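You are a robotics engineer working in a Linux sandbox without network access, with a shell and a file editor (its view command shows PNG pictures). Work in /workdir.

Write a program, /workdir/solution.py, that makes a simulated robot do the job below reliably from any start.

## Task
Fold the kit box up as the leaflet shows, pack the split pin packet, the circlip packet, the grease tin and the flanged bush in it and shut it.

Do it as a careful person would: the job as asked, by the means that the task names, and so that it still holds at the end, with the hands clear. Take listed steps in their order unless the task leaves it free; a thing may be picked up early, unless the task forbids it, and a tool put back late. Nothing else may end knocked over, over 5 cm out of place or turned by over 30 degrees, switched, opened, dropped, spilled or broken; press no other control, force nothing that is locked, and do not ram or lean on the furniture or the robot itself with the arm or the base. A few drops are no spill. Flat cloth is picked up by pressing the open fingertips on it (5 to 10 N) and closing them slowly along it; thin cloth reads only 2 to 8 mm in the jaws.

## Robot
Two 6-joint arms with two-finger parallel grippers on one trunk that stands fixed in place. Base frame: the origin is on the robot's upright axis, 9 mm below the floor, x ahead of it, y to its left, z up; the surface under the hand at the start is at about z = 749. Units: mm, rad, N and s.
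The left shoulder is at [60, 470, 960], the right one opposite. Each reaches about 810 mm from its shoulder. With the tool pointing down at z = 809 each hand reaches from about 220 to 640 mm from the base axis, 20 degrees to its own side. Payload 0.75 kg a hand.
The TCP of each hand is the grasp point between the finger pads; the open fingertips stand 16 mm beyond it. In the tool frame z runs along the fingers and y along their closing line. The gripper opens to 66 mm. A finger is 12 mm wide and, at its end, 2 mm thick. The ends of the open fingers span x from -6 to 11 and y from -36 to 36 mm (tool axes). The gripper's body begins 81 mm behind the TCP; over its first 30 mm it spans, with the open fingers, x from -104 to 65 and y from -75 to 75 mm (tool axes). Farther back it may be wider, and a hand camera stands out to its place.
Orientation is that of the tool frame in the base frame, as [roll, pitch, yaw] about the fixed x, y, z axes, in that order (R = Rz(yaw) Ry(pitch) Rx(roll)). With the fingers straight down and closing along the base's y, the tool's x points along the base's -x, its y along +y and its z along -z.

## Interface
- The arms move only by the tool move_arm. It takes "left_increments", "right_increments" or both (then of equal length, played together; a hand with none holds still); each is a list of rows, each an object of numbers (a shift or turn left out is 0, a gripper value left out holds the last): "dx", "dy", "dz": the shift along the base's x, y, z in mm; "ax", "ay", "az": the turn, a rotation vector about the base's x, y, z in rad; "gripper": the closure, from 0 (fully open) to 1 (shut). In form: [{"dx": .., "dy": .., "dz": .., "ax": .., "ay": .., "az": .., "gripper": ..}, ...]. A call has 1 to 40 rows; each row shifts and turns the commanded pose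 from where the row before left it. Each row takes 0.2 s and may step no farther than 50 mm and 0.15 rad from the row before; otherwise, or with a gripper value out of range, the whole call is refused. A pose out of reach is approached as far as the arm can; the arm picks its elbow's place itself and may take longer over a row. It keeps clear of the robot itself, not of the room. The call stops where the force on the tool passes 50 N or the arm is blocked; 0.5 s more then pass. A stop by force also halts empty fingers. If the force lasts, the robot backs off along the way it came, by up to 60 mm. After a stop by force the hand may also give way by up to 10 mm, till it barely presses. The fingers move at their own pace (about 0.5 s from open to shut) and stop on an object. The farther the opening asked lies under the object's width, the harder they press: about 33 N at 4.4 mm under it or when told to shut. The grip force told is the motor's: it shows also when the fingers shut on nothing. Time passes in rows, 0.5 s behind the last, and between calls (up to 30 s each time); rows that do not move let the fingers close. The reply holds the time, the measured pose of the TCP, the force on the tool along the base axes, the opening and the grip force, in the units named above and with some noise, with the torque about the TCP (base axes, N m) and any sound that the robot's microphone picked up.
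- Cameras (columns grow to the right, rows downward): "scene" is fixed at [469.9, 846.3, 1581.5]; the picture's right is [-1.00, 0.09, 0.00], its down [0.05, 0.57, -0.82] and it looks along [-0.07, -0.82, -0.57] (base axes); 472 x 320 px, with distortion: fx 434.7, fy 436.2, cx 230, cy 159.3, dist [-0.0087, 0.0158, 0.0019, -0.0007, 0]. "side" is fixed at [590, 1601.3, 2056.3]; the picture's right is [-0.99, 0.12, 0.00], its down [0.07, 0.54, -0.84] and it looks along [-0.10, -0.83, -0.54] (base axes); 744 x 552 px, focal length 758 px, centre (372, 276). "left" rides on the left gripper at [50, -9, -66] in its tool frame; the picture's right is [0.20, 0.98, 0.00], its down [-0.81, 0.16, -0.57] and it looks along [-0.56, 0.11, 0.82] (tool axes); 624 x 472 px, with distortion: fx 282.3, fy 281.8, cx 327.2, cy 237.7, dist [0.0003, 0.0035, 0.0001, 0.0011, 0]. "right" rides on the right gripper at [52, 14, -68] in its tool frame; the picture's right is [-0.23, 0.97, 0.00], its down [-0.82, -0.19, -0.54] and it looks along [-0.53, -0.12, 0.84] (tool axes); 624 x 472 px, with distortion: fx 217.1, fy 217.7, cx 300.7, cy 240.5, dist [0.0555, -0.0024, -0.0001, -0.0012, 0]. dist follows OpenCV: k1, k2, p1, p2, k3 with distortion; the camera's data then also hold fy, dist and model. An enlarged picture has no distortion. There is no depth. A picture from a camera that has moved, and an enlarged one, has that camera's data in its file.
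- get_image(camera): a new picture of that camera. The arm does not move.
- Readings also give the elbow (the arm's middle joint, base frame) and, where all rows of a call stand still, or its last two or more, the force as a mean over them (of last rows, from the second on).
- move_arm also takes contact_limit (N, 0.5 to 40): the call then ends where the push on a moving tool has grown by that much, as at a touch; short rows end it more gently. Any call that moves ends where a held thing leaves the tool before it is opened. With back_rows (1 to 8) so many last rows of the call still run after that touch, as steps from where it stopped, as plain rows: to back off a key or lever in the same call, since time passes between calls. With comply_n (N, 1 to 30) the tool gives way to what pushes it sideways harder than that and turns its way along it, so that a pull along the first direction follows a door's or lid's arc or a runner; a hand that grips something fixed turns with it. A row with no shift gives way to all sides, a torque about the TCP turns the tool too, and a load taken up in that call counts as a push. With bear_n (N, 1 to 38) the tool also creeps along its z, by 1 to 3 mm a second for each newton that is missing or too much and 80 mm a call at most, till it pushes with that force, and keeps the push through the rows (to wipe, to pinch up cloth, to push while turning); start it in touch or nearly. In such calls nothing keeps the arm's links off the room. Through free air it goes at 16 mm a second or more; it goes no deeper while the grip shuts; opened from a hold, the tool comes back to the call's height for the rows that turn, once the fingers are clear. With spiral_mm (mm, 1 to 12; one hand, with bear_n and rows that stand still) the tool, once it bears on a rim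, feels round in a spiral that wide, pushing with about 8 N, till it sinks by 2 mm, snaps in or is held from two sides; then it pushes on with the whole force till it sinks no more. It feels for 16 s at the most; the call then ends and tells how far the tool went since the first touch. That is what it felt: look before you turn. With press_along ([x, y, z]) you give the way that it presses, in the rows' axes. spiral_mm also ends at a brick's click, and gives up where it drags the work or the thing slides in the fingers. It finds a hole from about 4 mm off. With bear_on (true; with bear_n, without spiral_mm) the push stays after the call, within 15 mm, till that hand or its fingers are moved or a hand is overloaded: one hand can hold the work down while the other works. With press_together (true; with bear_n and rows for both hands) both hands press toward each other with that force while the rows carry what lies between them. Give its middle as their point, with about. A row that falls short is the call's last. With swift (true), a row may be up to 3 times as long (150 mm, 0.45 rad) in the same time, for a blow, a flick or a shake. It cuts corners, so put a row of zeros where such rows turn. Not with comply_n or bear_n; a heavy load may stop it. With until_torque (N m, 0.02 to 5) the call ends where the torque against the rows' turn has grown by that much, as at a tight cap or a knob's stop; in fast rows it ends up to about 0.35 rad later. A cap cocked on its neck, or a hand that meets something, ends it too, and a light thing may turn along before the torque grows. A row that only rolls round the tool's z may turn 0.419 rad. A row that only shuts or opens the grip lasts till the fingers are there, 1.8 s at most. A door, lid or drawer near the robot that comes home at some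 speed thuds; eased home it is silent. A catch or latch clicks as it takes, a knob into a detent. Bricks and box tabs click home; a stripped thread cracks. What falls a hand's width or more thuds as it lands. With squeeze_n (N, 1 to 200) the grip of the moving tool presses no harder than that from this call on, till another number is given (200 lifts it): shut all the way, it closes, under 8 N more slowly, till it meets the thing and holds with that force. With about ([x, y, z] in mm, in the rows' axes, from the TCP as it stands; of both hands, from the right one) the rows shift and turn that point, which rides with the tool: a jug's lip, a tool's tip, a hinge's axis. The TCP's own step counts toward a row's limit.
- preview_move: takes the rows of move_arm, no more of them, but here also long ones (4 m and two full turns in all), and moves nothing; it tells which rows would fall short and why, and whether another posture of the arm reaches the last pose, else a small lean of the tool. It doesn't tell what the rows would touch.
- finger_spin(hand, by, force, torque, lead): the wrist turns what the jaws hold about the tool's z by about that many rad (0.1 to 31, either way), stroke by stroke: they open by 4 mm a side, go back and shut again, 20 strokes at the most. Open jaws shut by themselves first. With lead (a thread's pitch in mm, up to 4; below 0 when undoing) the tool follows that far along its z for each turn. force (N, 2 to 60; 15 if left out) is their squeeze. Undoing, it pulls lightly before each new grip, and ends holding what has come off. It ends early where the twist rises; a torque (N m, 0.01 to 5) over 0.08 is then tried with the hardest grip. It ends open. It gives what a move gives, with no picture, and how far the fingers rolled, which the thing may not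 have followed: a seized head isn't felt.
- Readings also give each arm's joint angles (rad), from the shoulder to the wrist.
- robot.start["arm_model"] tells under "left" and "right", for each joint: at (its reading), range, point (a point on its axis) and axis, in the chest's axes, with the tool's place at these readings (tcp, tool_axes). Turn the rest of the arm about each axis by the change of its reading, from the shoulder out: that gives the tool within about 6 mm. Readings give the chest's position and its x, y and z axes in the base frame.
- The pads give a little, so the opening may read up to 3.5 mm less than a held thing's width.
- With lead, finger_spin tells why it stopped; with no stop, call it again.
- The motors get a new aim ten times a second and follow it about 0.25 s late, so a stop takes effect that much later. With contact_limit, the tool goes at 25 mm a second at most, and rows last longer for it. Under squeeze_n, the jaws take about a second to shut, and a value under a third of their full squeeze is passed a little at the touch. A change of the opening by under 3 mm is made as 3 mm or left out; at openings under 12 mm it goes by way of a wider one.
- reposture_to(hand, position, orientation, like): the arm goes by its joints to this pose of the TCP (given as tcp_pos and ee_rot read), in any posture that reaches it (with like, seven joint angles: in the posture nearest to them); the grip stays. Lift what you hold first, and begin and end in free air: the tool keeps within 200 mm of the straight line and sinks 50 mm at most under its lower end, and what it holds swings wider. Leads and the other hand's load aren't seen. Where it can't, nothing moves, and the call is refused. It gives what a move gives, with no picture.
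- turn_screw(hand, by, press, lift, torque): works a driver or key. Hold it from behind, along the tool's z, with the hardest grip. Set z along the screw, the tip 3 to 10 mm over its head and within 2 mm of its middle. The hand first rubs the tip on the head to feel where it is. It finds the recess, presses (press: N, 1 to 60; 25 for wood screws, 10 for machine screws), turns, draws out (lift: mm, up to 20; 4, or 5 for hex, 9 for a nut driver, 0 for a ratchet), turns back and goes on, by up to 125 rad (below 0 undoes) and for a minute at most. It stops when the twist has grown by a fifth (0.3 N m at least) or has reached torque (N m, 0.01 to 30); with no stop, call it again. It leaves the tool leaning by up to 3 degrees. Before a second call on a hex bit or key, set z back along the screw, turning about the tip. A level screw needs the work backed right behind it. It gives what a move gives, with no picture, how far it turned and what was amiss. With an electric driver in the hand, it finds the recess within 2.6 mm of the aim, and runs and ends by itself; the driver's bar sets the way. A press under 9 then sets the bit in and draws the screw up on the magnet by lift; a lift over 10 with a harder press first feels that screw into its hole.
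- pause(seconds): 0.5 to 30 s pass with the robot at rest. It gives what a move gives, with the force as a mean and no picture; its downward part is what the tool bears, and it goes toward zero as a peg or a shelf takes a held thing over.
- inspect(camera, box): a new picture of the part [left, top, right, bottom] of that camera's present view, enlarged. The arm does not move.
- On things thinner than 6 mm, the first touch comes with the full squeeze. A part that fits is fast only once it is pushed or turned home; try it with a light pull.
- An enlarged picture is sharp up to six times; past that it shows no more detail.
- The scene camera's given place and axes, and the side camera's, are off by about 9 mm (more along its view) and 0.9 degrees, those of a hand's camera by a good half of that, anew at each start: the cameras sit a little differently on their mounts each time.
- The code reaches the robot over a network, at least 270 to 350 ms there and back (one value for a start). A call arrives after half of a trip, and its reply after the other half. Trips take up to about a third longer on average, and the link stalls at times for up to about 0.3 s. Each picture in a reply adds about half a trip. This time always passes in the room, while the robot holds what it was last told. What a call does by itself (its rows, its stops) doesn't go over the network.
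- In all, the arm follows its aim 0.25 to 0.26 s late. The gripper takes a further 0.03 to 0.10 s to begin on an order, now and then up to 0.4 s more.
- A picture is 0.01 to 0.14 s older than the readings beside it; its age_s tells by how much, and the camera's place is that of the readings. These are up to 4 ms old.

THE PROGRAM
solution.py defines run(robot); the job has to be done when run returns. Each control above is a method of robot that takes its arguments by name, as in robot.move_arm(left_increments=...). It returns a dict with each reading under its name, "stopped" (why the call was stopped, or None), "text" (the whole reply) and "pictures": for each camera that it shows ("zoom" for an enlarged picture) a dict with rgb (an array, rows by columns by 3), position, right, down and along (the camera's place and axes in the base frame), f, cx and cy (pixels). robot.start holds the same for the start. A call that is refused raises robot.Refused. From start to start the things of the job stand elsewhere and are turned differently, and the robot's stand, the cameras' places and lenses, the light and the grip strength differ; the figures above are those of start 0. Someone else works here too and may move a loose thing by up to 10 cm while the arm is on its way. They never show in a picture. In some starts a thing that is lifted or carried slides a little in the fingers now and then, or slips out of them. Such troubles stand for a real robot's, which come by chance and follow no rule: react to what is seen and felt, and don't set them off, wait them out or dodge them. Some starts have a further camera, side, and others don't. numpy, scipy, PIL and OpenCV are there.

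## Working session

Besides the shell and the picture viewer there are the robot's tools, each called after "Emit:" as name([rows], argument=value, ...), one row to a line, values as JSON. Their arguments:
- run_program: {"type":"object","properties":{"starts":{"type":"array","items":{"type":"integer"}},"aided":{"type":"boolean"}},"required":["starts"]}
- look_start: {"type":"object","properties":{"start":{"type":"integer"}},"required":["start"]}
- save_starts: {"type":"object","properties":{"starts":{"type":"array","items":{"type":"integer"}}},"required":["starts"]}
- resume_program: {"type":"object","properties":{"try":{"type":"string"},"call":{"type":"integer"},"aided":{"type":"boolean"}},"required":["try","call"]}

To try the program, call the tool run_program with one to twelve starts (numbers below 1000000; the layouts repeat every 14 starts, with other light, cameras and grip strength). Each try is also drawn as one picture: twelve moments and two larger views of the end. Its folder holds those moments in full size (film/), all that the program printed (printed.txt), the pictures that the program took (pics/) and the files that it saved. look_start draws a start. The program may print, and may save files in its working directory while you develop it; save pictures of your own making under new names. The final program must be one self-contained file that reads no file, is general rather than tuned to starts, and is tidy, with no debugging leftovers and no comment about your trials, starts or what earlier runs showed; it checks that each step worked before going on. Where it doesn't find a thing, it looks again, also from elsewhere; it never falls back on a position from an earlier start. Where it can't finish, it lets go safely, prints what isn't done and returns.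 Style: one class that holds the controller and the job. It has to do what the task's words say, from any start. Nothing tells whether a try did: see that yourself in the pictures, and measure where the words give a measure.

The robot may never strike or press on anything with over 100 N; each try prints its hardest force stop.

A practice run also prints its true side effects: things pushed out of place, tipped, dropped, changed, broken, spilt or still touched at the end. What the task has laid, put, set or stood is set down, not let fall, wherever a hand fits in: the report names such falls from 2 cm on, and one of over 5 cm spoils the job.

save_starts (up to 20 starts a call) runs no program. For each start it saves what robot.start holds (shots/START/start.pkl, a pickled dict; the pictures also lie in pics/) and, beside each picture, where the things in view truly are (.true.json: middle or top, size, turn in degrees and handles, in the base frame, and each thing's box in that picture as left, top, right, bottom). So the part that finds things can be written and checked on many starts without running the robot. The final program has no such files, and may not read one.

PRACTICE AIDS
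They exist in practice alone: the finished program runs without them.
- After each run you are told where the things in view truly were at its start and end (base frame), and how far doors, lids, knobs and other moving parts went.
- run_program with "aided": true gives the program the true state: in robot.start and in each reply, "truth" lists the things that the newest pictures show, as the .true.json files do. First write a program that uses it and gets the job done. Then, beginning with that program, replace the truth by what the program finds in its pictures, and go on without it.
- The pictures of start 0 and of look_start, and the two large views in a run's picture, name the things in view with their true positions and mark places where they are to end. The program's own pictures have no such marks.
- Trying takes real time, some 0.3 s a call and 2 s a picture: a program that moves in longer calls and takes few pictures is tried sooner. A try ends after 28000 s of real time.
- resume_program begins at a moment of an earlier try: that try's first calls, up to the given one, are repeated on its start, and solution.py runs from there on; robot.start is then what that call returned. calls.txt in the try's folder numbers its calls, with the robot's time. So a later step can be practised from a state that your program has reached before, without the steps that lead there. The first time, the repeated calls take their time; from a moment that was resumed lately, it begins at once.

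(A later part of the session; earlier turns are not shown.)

Emit:
run_program(starts=[338,339,340,341,342,343,344,345,346,347,348,349])

```text
start 338: the program ran to its end; ended at 1624 s after 758 calls; force stops 0; side effects: none; picture: runs/132_start338/film.png
truly, at the start (base frame, mm): kit box middle [290.0, -85.0, 749.0], turned -145.0 degrees; split pin packet middle [535.0, 150.0, 761.0], turned 52.0 degrees; kit box inside top [291.0, -86.0, 751.0], turned -145.0 degrees; circlip packet middle [494.0, 91.0, 761.0], turned -48.0 degrees; grease tin middle [477.0, 223.0, 760.0], turned 92.0 degrees; flanged bush middle [405.0, 114.0, 760.0], turned 146.0 degrees; service kit tray middle [470.0, 145.0, 754.0], turned -133.0 degrees; kit box left front ear middle [337.0, 67.0, 749.0], turned to -0.0 degrees (shut 90.0, open 0.0); kit box front wall middle [234.0, -6.0, 749.0], turned to -0.0 degrees (shut 90.0, open 0.0); kit box wall top middle [218.0, 17.0, 749.0], turned to -0.0 degrees (shut 90.0, open 0.0); kit box back wall middle [345.0, -164.0, 749.0], turned to -0.0 degrees (shut 90.0, open 0.0); kit box right side middle [186.0, -157.0, 749.0], turned to 0.0 degrees (shut 90.0, open 0.0); kit box inner wall middle [202.0, 39.0, 749.0], turned to -0.0 degrees (shut 90.0, open 0.0); kit box left side middle [393.0, -12.0, 749.0], turned to 0.0 degrees (shut 90.0, open 0.0); kit box right back ear middle [242.0, -236.0, 749.0], turned to 0.0 degrees (shut 90.0, open 0.0); kit box left back ear middle [448.0, -91.0, 749.0], turned to 0.0 degrees (shut 90.0, open 0.0)
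truly, at the end (base frame, mm): kit box middle [347.0, -102.0, 749.0], turned -151.0 degrees; split pin packet middle [298.0, -125.0, 760.0], turned 114.0 degrees; kit box inside top [348.0, -103.0, 751.0], turned -151.0 degrees; circlip packet middle [397.0, -81.0, 760.0], turned -54.0 degrees; grease tin middle [363.0, -130.0, 760.0], turned 2.0 degrees; flanged bush middle [335.0, -82.0, 760.0], turned -135.0 degrees; kit box right back ear middle [316.0, -198.0, 774.0], turned to 89.4 degrees (shut 90.0, open 0.0); kit box back wall middle [383.0, -165.0, 774.0], turned to 87.5 degrees (shut 90.0, open 0.0); kit box leaflet middle [568.0, -573.0, 880.0], turned -136.0 degrees; kit box right lid wing middle [267.0, -152.0, 779.0], turned to 99.7 degrees (shut 90.0, open 0.0); kit box right side middle [258.0, -152.0, 774.0], turned to 89.4 degrees (shut 90.0, open 0.0); kit box lid middle [351.0, -108.0, 797.0], turned to 93.4 degrees (shut 90.0, open 0.0); service kit tray middle [470.0, 145.0, 754.0], turned -133.0 degrees; kit box left back ear middle [445.0, -125.0, 774.0], turned to 89.4 degrees (shut 90.0, open 0.0); kit box left front ear middle [377.0, -7.0, 774.0], turned to 89.6 degrees (shut 90.0, open 0.0); kit box wall top middle [313.0, -42.0, 798.0], turned to 90.4 degrees (shut 90.0, open 0.0)
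truly, parts that move: kit box left front ear turns from 90 (shut) to 0 (open) degrees: -0 at the start, -16.8 to 137.6 on the way, 89.6 at the end; kit box front wall turns from 90 (shut) to 0 (open) degrees: -0 at the start, -1.1 to 91.7 on the way, 89.4 at the end; kit box wall top turns from 90 (shut) to 0 (open) degrees: -0 at the start, -0.1 to 97.2 on the way, 90.4 at the end; kit box back wall turns from 90 (shut) to 0 (open) degrees: -0 at the start, -0.6 to 90.5 on the way, 87.5 at the end; kit box right side turns from 90 (shut) to 0 (open) degrees: 0 at the start, 0 to 146.7 on the way, 89.4 at the end; kit box inner wall turns from 90 (shut) to 0 (open) degrees: -0 at the start, -0 to 109.3 on the way, 88.8 at the end; kit box left side turns from 90 (shut) to 0 (open) degrees: 0 at the start, 0 to 143.7 on the way, 89.4 at the end; kit box right back ear turns from 90 (shut) to 0 (open) degrees: 0 at the start, -24.1 to 138.2 on the way, 89.4 at the end
pack part 4 of 4: the left hand has no hold
The box is folded, packed and shut.

start 339: the program ran to its end; ended at 1568 s after 703 calls; force stops 0; side effects: none; picture: runs/132_start339/film.png
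truly, at the start (base frame, mm): kit box middle [308.0, -150.0, 736.0], turned -95.0 degrees; split pin packet middle [407.0, 177.0, 747.0], turned 70.0 degrees; kit box inside top [309.0, -150.0, 737.0], turned -95.0 degrees; circlip packet middle [417.0, 73.0, 747.0], turned -16.0 degrees; grease tin middle [333.0, 55.0, 747.0], turned -41.0 degrees; flanged bush middle [296.0, 137.0, 747.0], turned 53.0 degrees; kit box back wall middle [404.0, -158.0, 736.0], turned to -0.0 degrees (shut 90.0, open 0.0); kit box left side middle [318.0, -24.0, 736.0], turned to 0.0 degrees (shut 90.0, open 0.0); service kit tray middle [354.0, 123.0, 741.0], turned -80.0 degrees; kit box left back ear middle [413.0, -32.0, 736.0], turned to 0.0 degrees (shut 90.0, open 0.0); kit box front wall middle [212.0, -142.0, 736.0], turned to -0.0 degrees (shut 90.0, open 0.0); kit box wall top middle [184.0, -140.0, 736.0], turned to -0.0 degrees (shut 90.0, open 0.0); kit box left front ear middle [221.0, -16.0, 736.0], turned to -0.0 degrees (shut 90.0, open 0.0); kit box right side middle [297.0, -276.0, 736.0], turned to 0.0 degrees (shut 90.0, open 0.0); kit box lid middle [494.0, -165.0, 736.0], turned to -0.0 degrees (shut 90.0, open 0.0); kit box inner wall middle [157.0, -137.0, 736.0], turned to -0.0 degrees (shut 90.0, open 0.0)
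truly, at the end (base frame, mm): kit box middle [336.0, -117.0, 736.0], turned -154.0 degrees; split pin packet middle [286.0, -135.0, 746.0], turned 115.0 degrees; kit box inside top [337.0, -119.0, 737.0], turned -154.0 degrees; circlip packet middle [383.0, -90.0, 746.0], turned -59.0 degrees; grease tin middle [349.0, -147.0, 746.0], turned -159.0 degrees; kit box right back ear middle [299.0, -211.0, 761.0], turned to 89.4 degrees (shut 90.0, open 0.0); kit box back wall middle [368.0, -183.0, 760.0], turned to 87.4 degrees (shut 90.0, open 0.0); service kit tray middle [354.0, 123.0, 741.0], turned -81.0 degrees; kit box lid middle [339.0, -124.0, 785.0], turned to 92.4 degrees (shut 90.0, open 0.0); kit box right lid wing middle [253.0, -162.0, 767.0], turned to 98.1 degrees (shut 90.0, open 0.0); kit box right side middle [244.0, -161.0, 760.0], turned to 89.2 degrees (shut 90.0, open 0.0); kit box left back ear middle [433.0, -147.0, 761.0], turned to 89.4 degrees (shut 90.0, open 0.0); kit box left lid wing middle [423.0, -80.0, 767.0], turned to 99.5 degrees (shut 90.0, open 0.0); kit box wall top middle [307.0, -55.0, 785.0], turned to 87.1 degrees (shut 90.0, open 0.0); kit box right front ear middle [241.0, -87.0, 761.0], turned to 89.6 degrees (shut 90.0, open 0.0); kit box left side middle [428.0, -73.0, 760.0], turned to 89.2 degrees (shut 90.0, open 0.0)
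truly, parts that move: kit box back wall turns from 90 (shut) to 0 (open) degrees: -0 at the start, -0.7 to 90.5 on the way, 87.4 at the end; kit box left side turns from 90 (shut) to 0 (open) degrees: 0 at the start, 0 to 144.5 on the way, 89.2 at the end; kit box left back ear turns from 90 (shut) to 0 (open) degrees: 0 at the start, -19 to 138.2 on the way, 89.4 at the end; kit box front wall turns from 90 (shut) to 0 (open) degrees: -0 at the start, -0.6 to 90.5 on the way, 89.4 at the end; kit box wall top turns from 90 (shut) to 0 (open) degrees: -0 at the start, -0.1 to 98.2 on the way, 87.1 at the end; kit box left front ear turns from 90 (shut) to 0 (open) degrees: -0 at the start, -18.7 to 136 on the way, 89.6 at the end; kit box right side turns from 90 (shut) to 0 (open) degrees: 0 at the start, 0 to 147.2 on the way, 89.2 at the end; kit box lid turns from 90 (shut) to 0 (open) degrees: -0 at the start, -0.9 to 92.4 on the way, 92.4 at the end
The box is folded, packed and shut.

start 340: the program ran to its end; ended at 1648 s after 759 calls; force stops 0; side effects: none; picture: runs/132_start340/film.png
truly, at the start (base frame, mm): kit box middle [301.0, -158.0, 740.0], turned -121.0 degrees; split pin packet middle [557.0, 77.0, 751.0], turned 38.0 degrees; kit box inside top [303.0, -159.0, 741.0], turned -121.0 degrees; circlip packet middle [501.0, 16.0, 751.0], turned -132.0 degrees; grease tin middle [454.0, 165.0, 751.0], turned 116.0 degrees; flanged bush middle [426.0, 80.0, 752.0], turned -53.0 degrees; kit box left side middle [367.0, -51.0, 740.0], turned to 0.0 degrees (shut 90.0, open 0.0); kit box back wall middle [383.0, -208.0, 740.0], turned to -0.0 degrees (shut 90.0, open 0.0); kit box front wall middle [219.0,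 -108.0, 740.0], turned to -0.0 degrees (shut 90.0, open 0.0); kit box left back ear middle [449.0, -101.0, 740.0], turned to 0.0 degrees (shut 90.0, open 0.0); kit box left front ear middle [284.0, 0.0, 740.0], turned to -0.0 degrees (shut 90.0, open 0.0); kit box wall top middle [195.0, -93.0, 740.0], turned to -0.0 degrees (shut 90.0, open 0.0); kit box inner wall middle [172.0, -79.0, 740.0], turned to -0.0 degrees (shut 90.0, open 0.0); kit box right side middle [235.0, -266.0, 740.0], turned to 0.0 degrees (shut 90.0, open 0.0); kit box lid middle [461.0, -256.0, 740.0], turned to 0.0 degrees (shut 90.0, open 0.0); kit box right back ear middle [317.0, -316.0, 740.0], turned to 0.0 degrees (shut 90.0, open 0.0)
truly, at the end (base frame, mm): kit box middle [341.0, -105.0, 740.0], turned -145.0 degrees; split pin packet middle [300.0, -139.0, 750.0], turned -46.0 degrees; kit box inside top [342.0, -106.0, 741.0], turned -145.0 degrees; circlip packet middle [384.0, -78.0, 750.0], turned 131.0 degrees; grease tin middle [356.0, -128.0, 750.0], turned -12.0 degrees; flanged bush middle [326.0, -85.0, 751.0], turned 70.0 degrees; kit box right back ear middle [320.0, -203.0, 765.0], turned to 89.4 degrees (shut 90.0, open 0.0); kit box back wall middle [383.0, -164.0, 764.0], turned to 87.4 degrees (shut 90.0, open 0.0); kit box right lid wing middle [267.0, -162.0, 771.0], turned to 99.4 degrees (shut 90.0, open 0.0); kit box right side middle [258.0, -164.0, 764.0], turned to 89.2 degrees (shut 90.0, open 0.0); kit box leaflet middle [546.0, -607.0, 871.0], turned -139.0 degrees; kit box lid middle [345.0, -110.0, 789.0], turned to 92.2 degrees (shut 90.0, open 0.0); kit box left back ear middle [441.0, -117.0, 765.0], turned to 89.4 degrees (shut 90.0, open 0.0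); kit box right front ear middle [242.0, -91.0, 765.0], turned to 89.6 degrees (shut 90.0, open 0.0); kit box wall top middle [301.0, -49.0, 789.0], turned to 86.6 degrees (shut 90.0, open 0.0); kit box lid flap middle [306.0, -55.0, 769.0], turned to 87.4 degrees (shut 90.0, open 0.0)
truly, parts that move: kit box left side turns from 90 (shut) to 0 (open) degrees: 0 at the start, 0 to 146.5 on the way, 89.2 at the end; kit box back wall turns from 90 (shut) to 0 (open) degrees: -0 at the start, -1.3 to 90.5 on the way, 87.4 at the end; kit box front wall turns from 90 (shut) to 0 (open) degrees: -0 at the start, -1 to 91.5 on the way, 89.4 at the end; kit box left back ear turns from 90 (shut) to 0 (open) degrees: 0 at the start, -24.1 to 137.9 on the way, 89.4 at the end; kit box left front ear turns from 90 (shut) to 0 (open) degrees: -0 at the start, -23.8 to 137.3 on the way, 89.6 at the end; kit box wall top turns from 90 (shut) to 0 (open) degrees: -0 at the start, -0.1 to 97.2 on the way, 86.6 at the end; kit box inner wall turns from 90 (shut) to 0 (open) degrees: -0 at the start, -0 to 111.6 on the way, 92.5 at the end; kit box right side turns from 90 (shut) to 0 (open) degrees: 0 at the start, 0 to 147.2 on the way, 89.2 at the end
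The box is folded, packed and shut.

start 341: the program ran to its end; ended at 1659 s after 758 calls; force stops 0; side effects: none; picture: runs/132_start341/film.png
truly, at the start (base frame, mm): kit box middle [402.0, -77.0, 745.0], turned -121.0 degrees; split pin packet middle [548.0, 155.0, 755.0], turned -171.0 degrees; kit box inside top [403.0, -78.0, 746.0], turned -121.0 degrees; circlip packet middle [515.0, 92.0, 755.0], turned -79.0 degrees; grease tin middle [466.0, 188.0, 755.0], turned -158.0 degrees; flanged bush middle [432.0, 129.0, 756.0], turned -48.0 degrees; kit box left front ear middle [384.0, 81.0, 745.0], turned to -0.0 degrees (shut 90.0, open 0.0); service kit tray middle [492.0, 156.0, 750.0], turned -121.0 degrees; kit box front wall middle [319.0, -27.0, 745.0], turned to -0.0 degrees (shut 90.0, open 0.0); kit box wall top middle [295.0, -13.0, 745.0], turned to -0.0 degrees (shut 90.0, open 0.0); kit box right front ear middle [253.0, -135.0, 745.0], turned to -0.0 degrees (shut 90.0, open 0.0); kit box inner wall middle [272.0, 1.0, 745.0], turned to -0.0 degrees (shut 90.0, open 0.0); kit box right side middle [336.0, -185.0, 745.0], turned to 0.0 degrees (shut 90.0, open 0.0); kit box left side middle [467.0, 30.0, 745.0], turned to 0.0 degrees (shut 90.0, open 0.0); kit box back wall middle [484.0, -127.0, 745.0], turned to -0.0 degrees (shut 90.0, open 0.0); kit box right back ear middle [418.0, -235.0, 745.0], turned to 0.0 degrees (shut 90.0, open 0.0)
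truly, at the end (base frame, mm): kit box middle [338.0, -115.0, 745.0], turned -155.0 degrees; split pin packet middle [289.0, -134.0, 755.0], turned 121.0 degrees; kit box inside top [339.0, -116.0, 746.0], turned -155.0 degrees; circlip packet middle [389.0, -95.0, 755.0], turned -65.0 degrees; grease tin middle [349.0, -140.0, 755.0], turned 62.0 degrees; flanged bush middle [330.0, -97.0, 756.0], turned 23.0 degrees; kit box right back ear middle [300.0, -208.0, 770.0], turned to 89.4 degrees (shut 90.0, open 0.0); kit box back wall middle [369.0, -180.0, 769.0], turned to 87.4 degrees (shut 90.0, open 0.0); kit box lid middle [341.0, -121.0, 794.0], turned to 92.0 degrees (shut 90.0, open 0.0); kit box right lid wing middle [254.0, -158.0, 776.0], turned to 99.1 degrees (shut 90.0, open 0.0); kit box right side middle [246.0, -158.0, 769.0], turned to 89.2 degrees (shut 90.0, open 0.0); kit box left back ear middle [434.0, -145.0, 770.0], turned to 89.4 degrees (shut 90.0, open 0.0); kit box leaflet middle [681.0, -495.0, 876.0], turned -123.0 degrees; kit box left lid wing middle [424.0, -78.0, 776.0], turned to 99.8 degrees (shut 90.0, open 0.0); kit box wall top middle [309.0, -53.0, 794.0], turned to 87.8 degrees (shut 90.0, open 0.0); kit box lid flap middle [312.0, -60.0, 775.0], turned to 87.5 degrees (shut 90.0, open 0.0)
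truly, parts that move: kit box left front ear turns from 90 (shut) to 0 (open) degrees: -0 at the start, -15.9 to 136 on the way, 89.6 at the end; kit box front wall turns from 90 (shut) to 0 (open) degrees: -0 at the start, -0.7 to 91.8 on the way, 89.4 at the end; kit box wall top turns from 90 (shut) to 0 (open) degrees: -0 at the start, -0.1 to 97.1 on the way, 87.8 at the end; kit box right front ear turns from 90 (shut) to 0 (open) degrees: -0 at the start, -23.8 to 137.4 on the way, 89.6 at the end; kit box inner wall turns from 90 (shut) to 0 (open) degrees: -0 at the start, -0.1 to 117.9 on the way, 91.4 at the end; kit box right side turns from 90 (shut) to 0 (open) degrees: 0 at the start, 0 to 147 on the way, 89.2 at the end; kit box left side turns from 90 (shut) to 0 (open) degrees: 0 at the start, 0 to 143.5 on the way, 89.2 at the end; kit box back wall turns from 90 (shut) to 0 (open) degrees: -0 at the start, -0.7 to 89.7 on the way, 87.4 at the end
The box is folded, packed and shut.

start 342: the program ran to its end; ended at 1606 s after 735 calls; force stops 0; side effects: none; picture: runs/132_start342/film.png
truly, at the start (base frame, mm): kit box middle [302.0, -199.0, 747.0], turned -142.0 degrees; split pin packet middle [549.0, 12.0, 758.0], turned 42.0 degrees; kit box inside top [303.0, -200.0, 748.0], turned -142.0 degrees; circlip packet middle [476.0, -65.0, 758.0], turned 83.0 degrees; grease tin middle [420.0, 16.0, 758.0], turned 122.0 degrees; flanged bush middle [469.0, 54.0, 758.0], turned 75.0 degrees; kit box left front ear middle [342.0, -44.0, 747.0], turned to -0.0 degrees (shut 90.0, open 0.0); kit box back wall middle [361.0, -275.0, 747.0], turned to -0.0 degrees (shut 90.0, open 0.0); service kit tray middle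 [469.0, 11.0, 752.0], turned -135.0 degrees; kit box left side middle [402.0, -121.0, 747.0], turned to 0.0 degrees (shut 90.0, open 0.0); kit box left back ear middle [461.0, -197.0, 747.0], turned to 0.0 degrees (shut 90.0, open 0.0); kit box front wall middle [243.0, -122.0, 747.0], turned to -0.0 degrees (shut 90.0, open 0.0); kit box lid middle [417.0, -347.0, 747.0], turned to 0.0 degrees (shut 90.0, open 0.0); kit box left lid wing middle [510.0, -278.0, 747.0], turned to 0.0 degrees (shut 90.0, open 0.0); kit box wall top middle [226.0, -100.0, 747.0], turned to -0.0 degrees (shut 90.0, open 0.0); kit box right side middle [203.0, -276.0, 747.0], turned to 0.0 degrees (shut 90.0, open 0.0)
truly, at the end (base frame, mm): kit box middle [338.0, -226.0, 747.0], turned -124.0 degrees; split pin packet middle [308.0, -271.0, 757.0], turned 153.0 degrees; kit box inside top [339.0, -227.0, 748.0], turned -124.0 degrees; circlip packet middle [373.0, -188.0, 757.0], turned -29.0 degrees; grease tin middle [366.0, -247.0, 757.0], turned 43.0 degrees; flanged bush middle [317.0, -214.0, 757.0], turned 161.0 degrees; kit box right back ear middle [353.0, -326.0, 772.0], turned to 89.4 degrees (shut 90.0, open 0.0); kit box right lid wing middle [289.0, -306.0, 778.0], turned to 98.9 degrees (shut 90.0, open 0.0); kit box lid middle [344.0, -230.0, 796.0], turned to 92.6 degrees (shut 90.0, open 0.0); kit box right side middle [281.0, -310.0, 772.0], turned to 89.2 degrees (shut 90.0, open 0.0); kit box back wall middle [398.0, -267.0, 772.0], turned to 87.5 degrees (shut 90.0, open 0.0); kit box wall top middle [281.0, -187.0, 796.0], turned to 88.0 degrees (shut 90.0, open 0.0); kit box lid flap middle [288.0, -192.0, 776.0], turned to 87.0 degrees (shut 90.0, open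 0.0); kit box left back ear middle [436.0, -203.0, 772.0], turned to 89.4 degrees (shut 90.0, open 0.0); kit box inner wall middle [284.0, -189.0, 772.0], turned to 91.2 degrees (shut 90.0, open 0.0); kit box front wall middle [279.0, -185.0, 772.0], turned to 89.4 degrees (shut 90.0, open 0.0)
truly, parts that move: kit box left front ear turns from 90 (shut) to 0 (open) degrees: -0 at the start, -16.6 to 136.2 on the way, 89.6 at the end; kit box back wall turns from 90 (shut) to 0 (open) degrees: -0 at the start, -1 to 90.5 on the way, 87.5 at the end; kit box left side turns from 90 (shut) to 0 (open) degrees: 0 at the start, 0 to 143.7 on the way, 89.2 at the end; kit box left back ear turns from 90 (shut) to 0 (open) degrees: 0 at the start, -16.9 to 137.4 on the way, 89.4 at the end; kit box front wall turns from 90 (shut) to 0 (open) degrees: -0 at the start, -0.2 to 90.5 on the way, 89.4 at the end; kit box lid turns from 90 (shut) to 0 (open) degrees: 0 at the start, -0.7 to 92.6 on the way, 92.6 at the end; kit box left lid wing turns from 90 (shut) to 0 (open) degrees: 0 at the start, 0 to 172 on the way, 99.7 at the end; kit box wall top turns from 90 (shut) to 0 (open) degrees: -0 at the start, -0.1 to 96.9 on the way, 88 at the end
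The box is folded, packed and shut.

start 343: the program ran to its end; ended at 2226 s after 1026 calls; force stops 1, the hardest at 51 N; side effects: none; picture: runs/132_start343/film.png
truly, at the start (base frame, mm): kit box middle [355.0, -266.0, 735.0], turned -106.0 degrees; split pin packet middle [442.0, 47.0, 747.0], turned -49.0 degrees; kit box inside top [356.0, -266.0, 736.0], turned -106.0 degrees; circlip packet middle [422.0, -54.0, 746.0], turned -52.0 degrees; grease tin middle [350.0, 63.0, 746.0], turned 75.0 degrees; flanged bush middle [318.0, -21.0, 747.0], turned -143.0 degrees; kit box back wall middle [447.0, -292.0, 735.0], turned to -0.0 degrees (shut 90.0, open 0.0); kit box right back ear middle [412.0, -413.0, 735.0], turned to 0.0 degrees (shut 90.0, open 0.0); kit box right side middle [320.0, -387.0, 735.0], turned to 0.0 degrees (shut 90.0, open 0.0); kit box lid middle [535.0, -317.0, 735.0], turned to 0.0 degrees (shut 90.0, open 0.0); kit box left back ear middle [481.0, -171.0, 735.0], turned to 0.0 degrees (shut 90.0, open 0.0); kit box front wall middle [262.0, -240.0, 735.0], turned to -0.0 degrees (shut 90.0, open 0.0); kit box right lid wing middle [506.0, -429.0, 735.0], turned to 0.0 degrees (shut 90.0, open 0.0); kit box left side middle [389.0, -144.0, 735.0], turned to 0.0 degrees (shut 90.0, open 0.0); kit box wall top middle [235.0, -232.0, 735.0], turned to -0.0 degrees (shut 90.0, open 0.0); kit box left lid wing middle [569.0, -207.0, 735.0], turned to 0.0 degrees (shut 90.0, open 0.0)
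truly, at the end (base frame, mm): kit box middle [334.0, -227.0, 735.0], turned -131.0 degrees; split pin packet middle [307.0, -280.0, 746.0], turned 132.0 degrees; kit box inside top [335.0, -228.0, 736.0], turned -131.0 degrees; grease tin middle [317.0, -215.0, 745.0], turned 167.0 degrees; flanged bush middle [355.0, -250.0, 746.0], turned 8.0 degrees; kit box right back ear middle [337.0, -328.0, 760.0], turned to 89.5 degrees (shut 90.0, open 0.0); kit box right lid wing middle [275.0, -302.0, 766.0], turned to 98.2 degrees (shut 90.0, open 0.0); kit box lid middle [339.0, -232.0, 784.0], turned to 92.5 degrees (shut 90.0, open 0.0); kit box back wall middle [389.0, -275.0, 760.0], turned to 87.4 degrees (shut 90.0, open 0.0); kit box right side middle [267.0, -305.0, 760.0], turned to 89.2 degrees (shut 90.0, open 0.0); kit box wall top middle [282.0, -183.0, 784.0], turned to 82.7 degrees (shut 90.0, open 0.0); kit box right front ear middle [234.0, -238.0, 760.0], turned to 89.6 degrees (shut 90.0, open 0.0); kit box lid flap middle [288.0, -188.0, 764.0], turned to 87.2 degrees (shut 90.0, open 0.0); kit box inner wall middle [284.0, -185.0, 761.0], turned to 96.4 degrees (shut 90.0, open 0.0); kit box front wall middle [279.0, -181.0, 760.0], turned to 89.4 degrees (shut 90.0, open 0.0); kit box left lid wing middle [398.0, -159.0, 766.0], turned to 99.9 degrees (shut 90.0, open 0.0)
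truly, parts that move: kit box back wall turns from 90 (shut) to 0 (open) degrees: -0 at the start, -3.5 to 90.5 on the way, 87.4 at the end; kit box right back ear turns from 90 (shut) to 0 (open) degrees: 0 at the start, -28.6 to 137.2 on the way, 89.5 at the end; kit box right side turns from 90 (shut) to 0 (open) degrees: 0 at the start, 0 to 148.3 on the way, 89.2 at the end; kit box lid turns from 90 (shut) to 0 (open) degrees: 0 at the start, -0.7 to 92.5 on the way, 92.5 at the end; kit box left back ear turns from 90 (shut) to 0 (open) degrees: 0 at the start, -20.9 to 137.8 on the way, 89.4 at the end; kit box front wall turns from 90 (shut) to 0 (open) degrees: -0 at the start, -1.2 to 91.6 on the way, 89.4 at the end; kit box right lid wing turns from 90 (shut) to 0 (open) degrees: 0 at the start, 0 to 172 on the way, 98.2 at the end; kit box left side turns from 90 (shut) to 0 (open) degrees: 0 at the start, 0 to 145.1 on the way, 89.2 at the end
lock the front wall: the tabs did not click
lock the front wall: a move was stopped in row 10 (right hand): the force on the tool passed its limit at 51 N
The box is folded, packed and shut.

start 344: the program ran to its end; ended at 1582 s after 710 calls; force stops 0; side effects: none; picture: runs/132_start344/film.png
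truly, at the start (base frame, mm): kit box middle [341.0, -181.0, 751.0], turned -128.0 degrees; split pin packet middle [534.0, 71.0, 762.0], turned -177.0 degrees; kit box inside top [343.0, -182.0, 752.0], turned -128.0 degrees; circlip packet middle [486.0, -7.0, 761.0], turned -80.0 degrees; grease tin middle [404.0, 54.0, 762.0], turned 139.0 degrees; flanged bush middle [476.0, 135.0, 761.0], turned -98.0 degrees; kit box back wall middle [417.0, -241.0, 751.0], turned to -0.0 degrees (shut 90.0, open 0.0); kit box left side middle [420.0, -82.0, 751.0], turned to 0.0 degrees (shut 90.0, open 0.0); kit box front wall middle [266.0, -121.0, 751.0], turned to -0.0 degrees (shut 90.0, open 0.0); kit box right side middle [263.0, -280.0, 751.0], turned to 0.0 degrees (shut 90.0, open 0.0); kit box left back ear middle [495.0, -142.0, 751.0], turned to 0.0 degrees (shut 90.0, open 0.0); kit box right back ear middle [338.0, -339.0, 751.0], turned to 0.0 degrees (shut 90.0, open 0.0); kit box wall top middle [244.0, -104.0, 751.0], turned to -0.0 degrees (shut 90.0, open 0.0); kit box lid middle [488.0, -297.0, 751.0], turned to 0.0 degrees (shut 90.0, open 0.0); kit box left front ear middle [343.0, -22.0, 751.0], turned to -0.0 degrees (shut 90.0, open 0.0); kit box inner wall middle [223.0, -87.0, 751.0], turned to -0.0 degrees (shut 90.0, open 0.0)
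truly, at the end (base frame, mm): kit box middle [324.0, -140.0, 751.0], turned -152.0 degrees; split pin packet middle [281.0, -175.0, 761.0], turned 118.0 degrees; kit box inside top [325.0, -142.0, 752.0], turned -152.0 degrees; circlip packet middle [380.0, -130.0, 761.0], turned -56.0 degrees; grease tin middle [337.0, -164.0, 761.0], turned 54.0 degrees; flanged bush middle [316.0, -124.0, 760.0], turned -78.0 degrees; kit box right back ear middle [291.0, -236.0, 775.0], turned to 89.4 degrees (shut 90.0, open 0.0); kit box back wall middle [359.0, -205.0, 775.0], turned to 87.5 degrees (shut 90.0, open 0.0); kit box lid middle [328.0, -147.0, 798.0], turned to 93.7 degrees (shut 90.0, open 0.0); kit box right lid wing middle [243.0, -189.0, 780.0], turned to 98.8 degrees (shut 90.0, open 0.0); kit box right side middle [235.0, -188.0, 775.0], turned to 89.4 degrees (shut 90.0, open 0.0); kit box left back ear middle [422.0, -166.0, 775.0], turned to 89.4 degrees (shut 90.0, open 0.0); kit box leaflet middle [617.0, -547.0, 882.0], turned -135.0 degrees; kit box left lid wing middle [409.0, -100.0, 780.0], turned to 99.7 degrees (shut 90.0, open 0.0); kit box wall top middle [292.0, -80.0, 800.0], turned to 88.7 degrees (shut 90.0, open 0.0); kit box left side middle [414.0, -93.0, 775.0], turned to 89.4 degrees (shut 90.0, open 0.0)
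truly, parts that move: kit box back wall turns from 90 (shut) to 0 (open) degrees: -0 at the start, -0.6 to 90.5 on the way, 87.5 at the end; kit box left side turns from 90 (shut) to 0 (open) degrees: 0 at the start, 0 to 144.2 on the way, 89.4 at the end; kit box front wall turns from 90 (shut) to 0 (open) degrees: -0 at the start, -1.5 to 91.4 on the way, 89.4 at the end; kit box right side turns from 90 (shut) to 0 (open) degrees: 0 at the start, 0 to 148.4 on the way, 89.4 at the end; kit box left back ear turns from 90 (shut) to 0 (open) degrees: 0 at the start, -18.1 to 138.1 on the way, 89.4 at the end; kit box right back ear turns from 90 (shut) to 0 (open) degrees: 0 at the start, -28.4 to 137.6 on the way, 89.4 at the end; kit box wall top turns from 90 (shut) to 0 (open) degrees: -0 at the start, -0.1 to 96.7 on the way, 88.7 at the end; kit box lid turns from 90 (shut) to 0 (open) degrees: 0 at the start, -0.7 to 93.7 on the way, 93.7 at the end
The box is folded, packed and shut.

start 345: the program ran to its end; ended at 1579 s after 731 calls; force stops 0; side effects: none; picture: runs/132_start345/film.png
truly, at the start (base frame, mm): kit box middle [357.0, -153.0, 744.0], turned -129.0 degrees; split pin packet middle [605.0, 50.0, 756.0], turned 35.0 degrees; kit box inside top [358.0, -154.0, 746.0], turned -129.0 degrees; circlip packet middle [527.0, -5.0, 756.0], turned -157.0 degrees; grease tin middle [524.0, 129.0, 755.0], turned -94.0 degrees; flanged bush middle [470.0, 72.0, 756.0], turned -56.0 degrees; kit box front wall middle [282.0, -92.0, 744.0], turned to -0.0 degrees (shut 90.0, open 0.0); kit box wall top middle [260.0, -75.0, 744.0], turned to -0.0 degrees (shut 90.0, open 0.0); kit box inner wall middle [239.0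, -57.0, 744.0], turned to -0.0 degrees (shut 90.0, open 0.0); kit box right side middle [277.0, -251.0, 744.0], turned to 0.0 degrees (shut 90.0, open 0.0); kit box back wall middle [432.0, -213.0, 744.0], turned to -0.0 degrees (shut 90.0, open 0.0); kit box right front ear middle [202.0, -189.0, 744.0], turned to -0.0 degrees (shut 90.0, open 0.0); kit box left side middle [436.0, -55.0, 744.0], turned to 0.0 degrees (shut 90.0, open 0.0); kit box left front ear middle [360.0, 7.0, 744.0], turned to -0.0 degrees (shut 90.0, open 0.0); kit box right back ear middle [352.0, -311.0, 744.0], turned to 0.0 degrees (shut 90.0, open 0.0); kit box left back ear middle [510.0, -115.0, 744.0], turned to 0.0 degrees (shut 90.0, open 0.0)
truly, at the end (base frame, mm): kit box middle [334.0, -100.0, 744.0], turned -150.0 degrees; split pin packet middle [376.0, -69.0, 755.0], turned -54.0 degrees; kit box inside top [335.0, -101.0, 746.0], turned -150.0 degrees; circlip packet middle [293.0, -138.0, 755.0], turned -54.0 degrees; grease tin middle [349.0, -124.0, 755.0], turned -119.0 degrees; flanged bush middle [324.0, -82.0, 755.0], turned 24.0 degrees; kit box right back ear middle [304.0, -196.0, 769.0], turned to 89.4 degrees (shut 90.0, open 0.0); kit box leaflet middle [511.0, -610.0, 875.0], turned -145.0 degrees; kit box back wall middle [371.0, -163.0, 769.0], turned to 87.4 degrees (shut 90.0, open 0.0); kit box right lid wing middle [255.0, -150.0, 775.0], turned to 98.5 degrees (shut 90.0, open 0.0); kit box lid middle [338.0, -106.0, 793.0], turned to 92.5 degrees (shut 90.0, open 0.0); kit box right side middle [246.0, -151.0, 769.0], turned to 89.2 degrees (shut 90.0, open 0.0); kit box left back ear middle [433.0, -122.0, 769.0], turned to 89.4 degrees (shut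 90.0, open 0.0); kit box right front ear middle [237.0, -77.0, 769.0], turned to 89.6 degrees (shut 90.0, open 0.0); kit box wall top middle [300.0, -40.0, 794.0], turned to 86.5 degrees (shut 90.0, open 0.0); kit box left lid wing middle [418.0, -56.0, 775.0], turned to 99.4 degrees (shut 90.0, open 0.0)
truly, parts that move: kit box front wall turns from 90 (shut) to 0 (open) degrees: -0 at the start, -0.5 to 91.8 on the way, 89.4 at the end; kit box wall top turns from 90 (shut) to 0 (open) degrees: -0 at the start, -0.1 to 97.3 on the way, 86.5 at the end; kit box inner wall turns from 90 (shut) to 0 (open) degrees: -0 at the start, -0.2 to 118.9 on the way, 92.6 at the end; kit box right side turns from 90 (shut) to 0 (open) degrees: 0 at the start, 0 to 148 on the way, 89.2 at the end; kit box back wall turns from 90 (shut) to 0 (open) degrees: -0 at the start, -0.8 to 90.5 on the way, 87.4 at the end; kit box right front ear turns from 90 (shut) to 0 (open) degrees: -0 at the start, -27.8 to 136.7 on the way, 89.6 at the end; kit box left side turns from 90 (shut) to 0 (open) degrees: 0 at the start, 0 to 144.8 on the way, 89.2 at the end; kit box left front ear turns from 90 (shut) to 0 (open) degrees: -0 at the start, -19.1 to 133 on the way, 89.6 at the end
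The box is folded, packed and shut.

start 346: the program ran to its end; ended at 1517 s after 690 calls; force stops 0; side effects: none; picture: runs/132_start346/film.png
truly, at the start (base frame, mm): kit box middle [372.0, -288.0, 734.0], turned -97.0 degrees; split pin packet middle [459.0, 75.0, 745.0], turned -105.0 degrees; kit box inside top [374.0, -288.0, 735.0], turned -97.0 degrees; circlip packet middle [419.0, -6.0, 746.0], turned 93.0 degrees; grease tin middle [335.0, 110.0, 745.0], turned 121.0 degrees; flanged bush middle [297.0, 26.0, 746.0], turned 98.0 degrees; kit box back wall middle [468.0, -299.0, 734.0], turned to -0.0 degrees (shut 90.0, open 0.0); kit box right back ear middle [452.0, -424.0, 734.0], turned to 0.0 degrees (shut 90.0, open 0.0); kit box lid middle [558.0, -310.0, 734.0], turned to 0.0 degrees (shut 90.0, open 0.0); kit box right side middle [357.0, -413.0, 734.0], turned to 0.0 degrees (shut 90.0, open 0.0); kit box right lid wing middle [547.0, -425.0, 734.0], turned to 0.0 degrees (shut 90.0, open 0.0); service kit tray middle [373.0, 54.0, 739.0], turned -100.0 degrees; kit box left back ear middle [483.0, -174.0, 734.0], turned to 0.0 degrees (shut 90.0, open 0.0); kit box left side middle [388.0, -163.0, 734.0], turned to 0.0 degrees (shut 90.0, open 0.0); kit box front wall middle [277.0, -276.0, 734.0], turned to -0.0 degrees (shut 90.0, open 0.0); kit box left lid wing middle [575.0, -196.0, 734.0], turned to 0.0 degrees (shut 90.0, open 0.0)
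truly, at the end (base frame, mm): kit box middle [331.0, -185.0, 734.0], turned -145.0 degrees; split pin packet middle [384.0, -170.0, 745.0], turned 130.0 degrees; kit box inside top [332.0, -186.0, 735.0], turned -145.0 degrees; circlip packet middle [287.0, -219.0, 745.0], turned 132.0 degrees; grease tin middle [315.0, -166.0, 744.0], turned -180.0 degrees; flanged bush middle [348.0, -211.0, 745.0], turned -52.0 degrees; kit box right back ear middle [309.0, -284.0, 759.0], turned to 89.4 degrees (shut 90.0, open 0.0); kit box back wall middle [373.0, -245.0, 759.0], turned to 87.4 degrees (shut 90.0, open 0.0); kit box lid middle [335.0, -191.0, 784.0], turned to 91.9 degrees (shut 90.0, open 0.0); kit box right lid wing middle [256.0, -242.0, 766.0], turned to 99.5 degrees (shut 90.0, open 0.0); kit box right side middle [248.0, -244.0, 759.0], turned to 89.2 degrees (shut 90.0, open 0.0); kit box left back ear middle [431.0, -198.0, 759.0], turned to 89.4 degrees (shut 90.0, open 0.0); kit box wall top middle [291.0, -129.0, 783.0], turned to 89.3 degrees (shut 90.0, open 0.0); kit box lid flap middle [296.0, -136.0, 764.0], turned to 87.7 degrees (shut 90.0, open 0.0); kit box left lid wing middle [410.0, -134.0, 766.0], turned to 100.2 degrees (shut 90.0, open 0.0); kit box inner wall middle [294.0, -132.0, 759.0], turned to 89.8 degrees (shut 90.0, open 0.0)
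truly, parts that move: kit box back wall turns from 90 (shut) to 0 (open) degrees: -0 at the start, -0.5 to 90.5 on the way, 87.4 at the end; kit box right back ear turns from 90 (shut) to 0 (open) degrees: 0 at the start, -22.8 to 137.2 on the way, 89.4 at the end; kit box lid turns from 90 (shut) to 0 (open) degrees: 0 at the start, -0.8 to 91.9 on the way, 91.9 at the end; kit box right side turns from 90 (shut) to 0 (open) degrees: 0 at the start, 0 to 146.2 on the way, 89.2 at the end; kit box right lid wing turns from 90 (shut) to 0 (open) degrees: 0 at the start, 0 to 172 on the way, 99.5 at the end; kit box left back ear turns from 90 (shut) to 0 (open) degrees: 0 at the start, -13.5 to 138.2 on the way, 89.4 at the end; kit box left side turns from 90 (shut) to 0 (open) degrees: 0 at the start, 0 to 142.5 on the way, 89.2 at the end; kit box front wall turns from 90 (shut) to 0 (open) degrees: -0 at the start, -0.7 to 90.5 on the way, 89.4 at the end
The box is folded, packed and shut.

start 347: the program ran to its end; ended at 1688 s after 739 calls; force stops 0; side effects: none; picture: runs/132_start347/film.png
truly, at the start (base frame, mm): kit box middle [343.0, -208.0, 732.0], turned -101.0 degrees; split pin packet middle [404.0, 72.0, 742.0], turned 59.0 degrees; kit box inside top [345.0, -208.0, 733.0], turned -101.0 degrees; circlip packet middle [377.0, -19.0, 744.0], turned -24.0 degrees; grease tin middle [310.0, 97.0, 743.0], turned 131.0 degrees; flanged bush middle [276.0, 2.0, 743.0], turned 149.0 degrees; service kit tray middle [333.0, 55.0, 737.0], turned -103.0 degrees; kit box front wall middle [248.0, -190.0, 732.0], turned to -0.0 degrees (shut 90.0, open 0.0); kit box wall top middle [221.0, -185.0, 732.0], turned to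 -0.0 degrees (shut 90.0, open 0.0); kit box left side middle [366.0, -84.0, 732.0], turned to 0.0 degrees (shut 90.0, open 0.0); kit box left front ear middle [271.0, -66.0, 732.0], turned to -0.0 degrees (shut 90.0, open 0.0); kit box inner wall middle [194.0, -180.0, 732.0], turned to -0.0 degrees (shut 90.0, open 0.0); kit box back wall middle [438.0, -226.0, 732.0], turned to -0.0 degrees (shut 90.0, open 0.0); kit box left back ear middle [460.0, -102.0, 732.0], turned to 0.0 degrees (shut 90.0, open 0.0); kit box right side middle [320.0, -332.0, 732.0], turned to 0.0 degrees (shut 90.0, open 0.0); kit box right front ear middle [224.0, -314.0, 732.0], turned to -0.0 degrees (shut 90.0, open 0.0)
truly, at the end (base frame, mm): kit box middle [333.0, -187.0, 732.0], turned -152.0 degrees; split pin packet middle [291.0, -224.0, 741.0], turned 124.0 degrees; kit box inside top [334.0, -188.0, 733.0], turned -152.0 degrees; circlip packet middle [382.0, -168.0, 743.0], turned 118.0 degrees; grease tin middle [325.0, -174.0, 743.0], turned 173.0 degrees; flanged bush middle [347.0, -217.0, 743.0], turned -80.0 degrees; kit box right back ear middle [300.0, -282.0, 756.0], turned to 89.4 degrees (shut 90.0, open 0.0); kit box back wall middle [367.0, -251.0, 756.0], turned to 87.5 degrees (shut 90.0, open 0.0); kit box lid middle [336.0, -193.0, 780.0], turned to 93.0 degrees (shut 90.0, open 0.0); kit box right lid wing middle [252.0, -235.0, 762.0], turned to 98.8 degrees (shut 90.0, open 0.0); kit box right side middle [243.0, -235.0, 756.0], turned to 89.8 degrees (shut 90.0, open 0.0); kit box left back ear middle [431.0, -212.0, 756.0], turned to 89.4 degrees (shut 90.0, open 0.0); kit box wall top middle [301.0, -126.0, 780.0], turned to 94.4 degrees (shut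 90.0, open 0.0); kit box left lid wing middle [418.0, -147.0, 762.0], turned to 100.4 degrees (shut 90.0, open 0.0); kit box lid flap middle [305.0, -134.0, 759.0], turned to 86.7 degrees (shut 90.0, open 0.0); kit box right front ear middle [237.0, -161.0, 756.0], turned to 89.6 degrees (shut 90.0, open 0.0)
truly, parts that move: kit box front wall turns from 90 (shut) to 0 (open) degrees: -0 at the start, -0.9 to 91.9 on the way, 89.4 at the end; kit box wall top turns from 90 (shut) to 0 (open) degrees: -0 at the start, -0.2 to 98.3 on the way, 94.4 at the end; kit box left side turns from 90 (shut) to 0 (open) degrees: 0 at the start, 0 to 145.1 on the way, 89.8 at the end; kit box left front ear turns from 90 (shut) to 0 (open) degrees: -0 at the start, -20 to 133.8 on the way, 89.6 at the end; kit box inner wall turns from 90 (shut) to 0 (open) degrees: -0 at the start, -0.1 to 111.6 on the way, 84.8 at the end; kit box back wall turns from 90 (shut) to 0 (open) degrees: -0 at the start, -0.7 to 90.5 on the way, 87.5 at the end; kit box left back ear turns from 90 (shut) to 0 (open) degrees: 0 at the start, -20.2 to 138.2 on the way, 89.4 at the end; kit box right side turns from 90 (shut) to 0 (open) degrees: 0 at the start, 0 to 143.8 on the way, 89.8 at the end
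The box is folded, packed and shut.

start 348: the program ran to its end; ended at 1568 s after 739 calls; force stops 0; side effects: none; picture: runs/132_start348/film.png
truly, at the start (base frame, mm): kit box middle [314.0, -124.0, 733.0], turned -106.0 degrees; split pin packet middle [493.0, 189.0, 745.0], turned -153.0 degrees; kit box inside top [316.0, -124.0, 734.0], turned -106.0 degrees; circlip packet middle [491.0, 112.0, 744.0], turned 10.0 degrees; grease tin middle [369.0, 119.0, 743.0], turned 94.0 degrees; flanged bush middle [357.0, 216.0, 744.0], turned -6.0 degrees; service kit tray middle [431.0, 165.0, 738.0], turned -92.0 degrees; kit box front wall middle [222.0, -97.0, 733.0], turned to -0.0 degrees (shut 90.0, open 0.0); kit box wall top middle [195.0, -89.0, 733.0], turned to -0.0 degrees (shut 90.0, open 0.0); kit box inner wall middle [169.0, -81.0, 733.0], turned to -0.0 degrees (shut 90.0, open 0.0); kit box left side middle [350.0, -3.0, 733.0], turned to 0.0 degrees (shut 90.0, open 0.0); kit box left front ear middle [256.0, 24.0, 733.0], turned to -0.0 degrees (shut 90.0, open 0.0); kit box back wall middle [407.0, -151.0, 733.0], turned to -0.0 degrees (shut 90.0, open 0.0); kit box right side middle [279.0, -245.0, 733.0], turned to 0.0 degrees (shut 90.0, open 0.0); kit box right front ear middle [185.0, -218.0, 733.0], turned to -0.0 degrees (shut 90.0, open 0.0); kit box left back ear middle [442.0, -30.0, 733.0], turned to 0.0 degrees (shut 90.0, open 0.0)
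truly, at the end (base frame, mm): kit box middle [341.0, -85.0, 733.0], turned -148.0 degrees; split pin packet middle [299.0, -115.0, 744.0], turned 122.0 degrees; kit box inside top [342.0, -87.0, 734.0], turned -148.0 degrees; circlip packet middle [386.0, -58.0, 743.0], turned 126.0 degrees; grease tin middle [328.0, -62.0, 742.0], turned 39.0 degrees; flanged bush middle [358.0, -109.0, 743.0], turned 151.0 degrees; kit box right back ear middle [314.0, -183.0, 757.0], turned to 89.4 degrees (shut 90.0, open 0.0); service kit tray middle [431.0, 165.0, 738.0], turned -92.0 degrees; kit box back wall middle [379.0, -147.0, 757.0], turned to 87.4 degrees (shut 90.0, open 0.0); kit box right lid wing middle [263.0, -138.0, 764.0], turned to 99.6 degrees (shut 90.0, open 0.0); kit box right side middle [255.0, -139.0, 757.0], turned to 89.2 degrees (shut 90.0, open 0.0); kit box lid middle [345.0, -91.0, 782.0], turned to 92.1 degrees (shut 90.0, open 0.0); kit box left back ear middle [440.0, -104.0, 757.0], turned to 89.4 degrees (shut 90.0, open 0.0); kit box left front ear middle [367.0, 11.0, 758.0], turned to 89.6 degrees (shut 90.0, open 0.0); kit box wall top middle [305.0, -27.0, 782.0], turned to 86.7 degrees (shut 90.0, open 0.0); kit box front wall middle [303.0, -24.0, 757.0], turned to 89.4 degrees (shut 90.0, open 0.0)
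truly, parts that move: kit box front wall turns from 90 (shut) to 0 (open) degrees: -0 at the start, -1 to 91.5 on the way, 89.4 at the end; kit box wall top turns from 90 (shut) to 0 (open) degrees: -0 at the start, -0.1 to 96.7 on the way, 86.7 at the end; kit box inner wall turns from 90 (shut) to 0 (open) degrees: -0 at the start, -0.1 to 110 on the way, 92.4 at the end; kit box left side turns from 90 (shut) to 0 (open) degrees: 0 at the start, 0 to 144 on the way, 89.2 at the end; kit box left front ear turns from 90 (shut) to 0 (open) degrees: -0 at the start, -17.2 to 138 on the way, 89.6 at the end; kit box back wall turns from 90 (shut) to 0 (open) degrees: -0 at the start, -0.3 to 90.5 on the way, 87.4 at the end; kit box right side turns from 90 (shut) to 0 (open) degrees: 0 at the start, 0 to 146.4 on the way, 89.2 at the end; kit box right front ear turns from 90 (shut) to 0 (open) degrees: -0 at the start, -23.5 to 137.5 on the way, 89.6 at the end
The box is folded, packed and shut.

start 349: the program ran to its end; ended at 1647 s after 723 calls; force stops 0; side effects: none; picture: runs/132_start349/film.png
truly, at the start (base frame, mm): kit box middle [362.0, -285.0, 732.0], turned -101.0 degrees; split pin packet middle [444.0, 26.0, 744.0], turned -66.0 degrees; kit box inside top [364.0, -285.0, 733.0], turned -101.0 degrees; circlip packet middle [462.0, -73.0, 743.0], turned 149.0 degrees; grease tin middle [371.0, 33.0, 743.0], turned -152.0 degrees; flanged bush middle [349.0, -57.0, 743.0], turned -143.0 degrees; service kit tray middle [405.0, -4.0, 737.0], turned -95.0 degrees; kit box right side middle [337.0, -408.0, 732.0], turned to 0.0 degrees (shut 90.0, open 0.0); kit box back wall middle [457.0, -304.0, 732.0],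 turned to -0.0 degrees (shut 90.0, open 0.0); kit box right back ear middle [431.0, -427.0, 732.0], turned to 0.0 degrees (shut 90.0, open 0.0); kit box front wall middle [268.0, -265.0, 732.0], turned to -0.0 degrees (shut 90.0, open 0.0); kit box right front ear middle [242.0, -389.0, 732.0], turned to -0.0 degrees (shut 90.0, open 0.0); kit box wall top middle [241.0, -260.0, 732.0], turned to -0.0 degrees (shut 90.0, open 0.0); kit box lid middle [546.0, -322.0, 732.0], turned to 0.0 degrees (shut 90.0, open 0.0); kit box right lid wing middle [526.0, -436.0, 732.0], turned to 0.0 degrees (shut 90.0, open 0.0); kit box left side middle [387.0, -161.0, 732.0], turned to 0.0 degrees (shut 90.0, open 0.0)
truly, at the end (base frame, mm): kit box middle [326.0, -231.0, 732.0], turned -130.0 degrees; split pin packet middle [363.0, -197.0, 743.0], turned -40.0 degrees; kit box inside top [327.0, -232.0, 733.0], turned -130.0 degrees; circlip packet middle [292.0, -277.0, 742.0], turned -38.0 degrees; grease tin middle [309.0, -219.0, 742.0], turned -52.0 degrees; flanged bush middle [348.0, -253.0, 742.0], turned 47.0 degrees; kit box right back ear middle [331.0, -332.0, 756.0], turned to 89.4 degrees (shut 90.0, open 0.0); kit box lid middle [331.0, -236.0, 781.0], turned to 92.6 degrees (shut 90.0, open 0.0); kit box right lid wing middle [269.0, -306.0, 762.0], turned to 99.3 degrees (shut 90.0, open 0.0); kit box back wall middle [382.0, -278.0, 756.0], turned to 87.5 degrees (shut 90.0, open 0.0); kit box right side middle [261.0, -310.0, 756.0], turned to 89.3 degrees (shut 90.0, open 0.0); kit box wall top middle [273.0, -188.0, 781.0], turned to 91.1 degrees (shut 90.0, open 0.0); kit box left back ear middle [426.0, -218.0, 756.0], turned to 89.4 degrees (shut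 90.0, open 0.0); kit box right front ear middle [227.0, -244.0, 756.0], turned to 89.6 degrees (shut 90.0, open 0.0); kit box lid flap middle [279.0, -193.0, 760.0], turned to 87.0 degrees (shut 90.0, open 0.0); kit box inner wall middle [276.0, -190.0, 756.0], turned to 88.0 degrees (shut 90.0, open 0.0)
truly, parts that move: kit box right side turns from 90 (shut) to 0 (open) degrees: 0 at the start, 0 to 145.4 on the way, 89.3 at the end; kit box back wall turns from 90 (shut) to 0 (open) degrees: -0 at the start, -1 to 90.5 on the way, 87.5 at the end; kit box right back ear turns from 90 (shut) to 0 (open) degrees: 0 at the start, -20.3 to 138.2 on the way, 89.4 at the end; kit box front wall turns from 90 (shut) to 0 (open) degrees: -0 at the start, -0.2 to 90.5 on the way, 89.4 at the end; kit box right front ear turns from 90 (shut) to 0 (open) degrees: -0 at the start, -20 to 137.7 on the way, 89.6 at the end; kit box wall top turns from 90 (shut) to 0 (open) degrees: -0 at the start, -0.1 to 98.2 on the way, 91.1 at the end; kit box lid turns from 90 (shut) to 0 (open) degrees: 0 at the start, -1.6 to 92.6 on the way, 92.6 at the end; kit box right lid wing turns from 90 (shut) to 0 (open) degrees: 0 at the start, 0 to 172 on the way, 99.3 at the end
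The box is folded, packed and shut.
```

```bash
cd /workdir; ls runs/132_start343 runs/132_start343/film; ls runs/132_start343/pics | wc -l; ls runs/132_start343/pics | grep png | tail -40 | tr '\n' ' '; echo; ls runs/132_start339/pics | grep png | tail -40 | tr '\n' ' '; cat tmp/mont.py; df -h . | tail -1
```

```text
runs/132_start343:
calls.txt
film
film.png
pics
printed.txt
solution.py

runs/132_start343/film:
00_0s.png
01_50s.png
02_116s.png
03_188s.png
04_300s.png
05_480s.png
06_734s.png
07_921s.png
08_1135s.png
09_1420s.png
10_1843s.png
11_2226s.png
482
801_zoom.png 802_right.png 812_zoom.png 813_zoom.png 814_right.png 836_zoom.png 837_zoom.png 838_left.png 839_right.png 860_zoom.png 861_zoom.png 862_left.png 863_right.png 870_left.png 881_right.png 891_zoom.png 892_zoom.png 893_right.png 900_right.png 904_right.png 915_zoom.png 916_zoom.png 917_right.png 923_right.png 926_right.png 940_zoom.png 941_zoom.png 942_right.png 948_right.png 955_right.png 967_zoom.png 968_zoom.png 969_right.png 975_right.png 984_zoom.png 985_zoom.png 986_right.png 996_zoom.png 997_zoom.png 998_right.png 
566_right.png 575_left.png 578_left.png 587_zoom.png 588_zoom.png 589_left.png 590_right.png 596_left.png 603_right.png 617_zoom.png 618_zoom.png 619_right.png 625_right.png 634_left.png 645_zoom.png 646_zoom.png 647_left.png 648_right.png 654_left.png 664_zoom.png 665_zoom.png 666_right.png 674_left.png 685_zoom.png 686_zoom.png 687_left.png 688_right.png 694_left.png 707_zoom.png 708_zoom.png 709_left.png 710_right.png 748_zoom.png 749_zoom.png 750_left.png 751_right.png 757_zoom.png 758_zoom.png 759_right.png 762_right.png import sys
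from PIL import Image, ImageDraw
def mont(fs,out,n=3,s=1.0,label=True):
    ims=[Image.open(f).convert('RGB') for f in fs]
    ims=[im.resize((int(im.size[0]*s),int(im.size[1]*s)),Image.LANCZOS) for im in ims]
    w=max(i.size[0] for i in ims);h=max(i.size[1] for i in ims)
    W=Image.new('RGB',(w*n,h*((len(ims)+n-1)//n)))
    for i,im in enumerate(ims):
        W.paste(im,((i%n)*w,(i//n)*h))
        if label: ImageDraw.Draw(W).text(((i%n)*w+3,(i//n)*h+3),fs[i].replace('runs/','').replace('pics/','')[-40:],fill=(255,255,0))
    W.save(out)
if __name__=='__main__':
    mont(sys.argv[4:],sys.argv[1],int(sys.argv[2]),float(sys.argv[3]))
/dev/vda        252G   27G   56G  33% /
```

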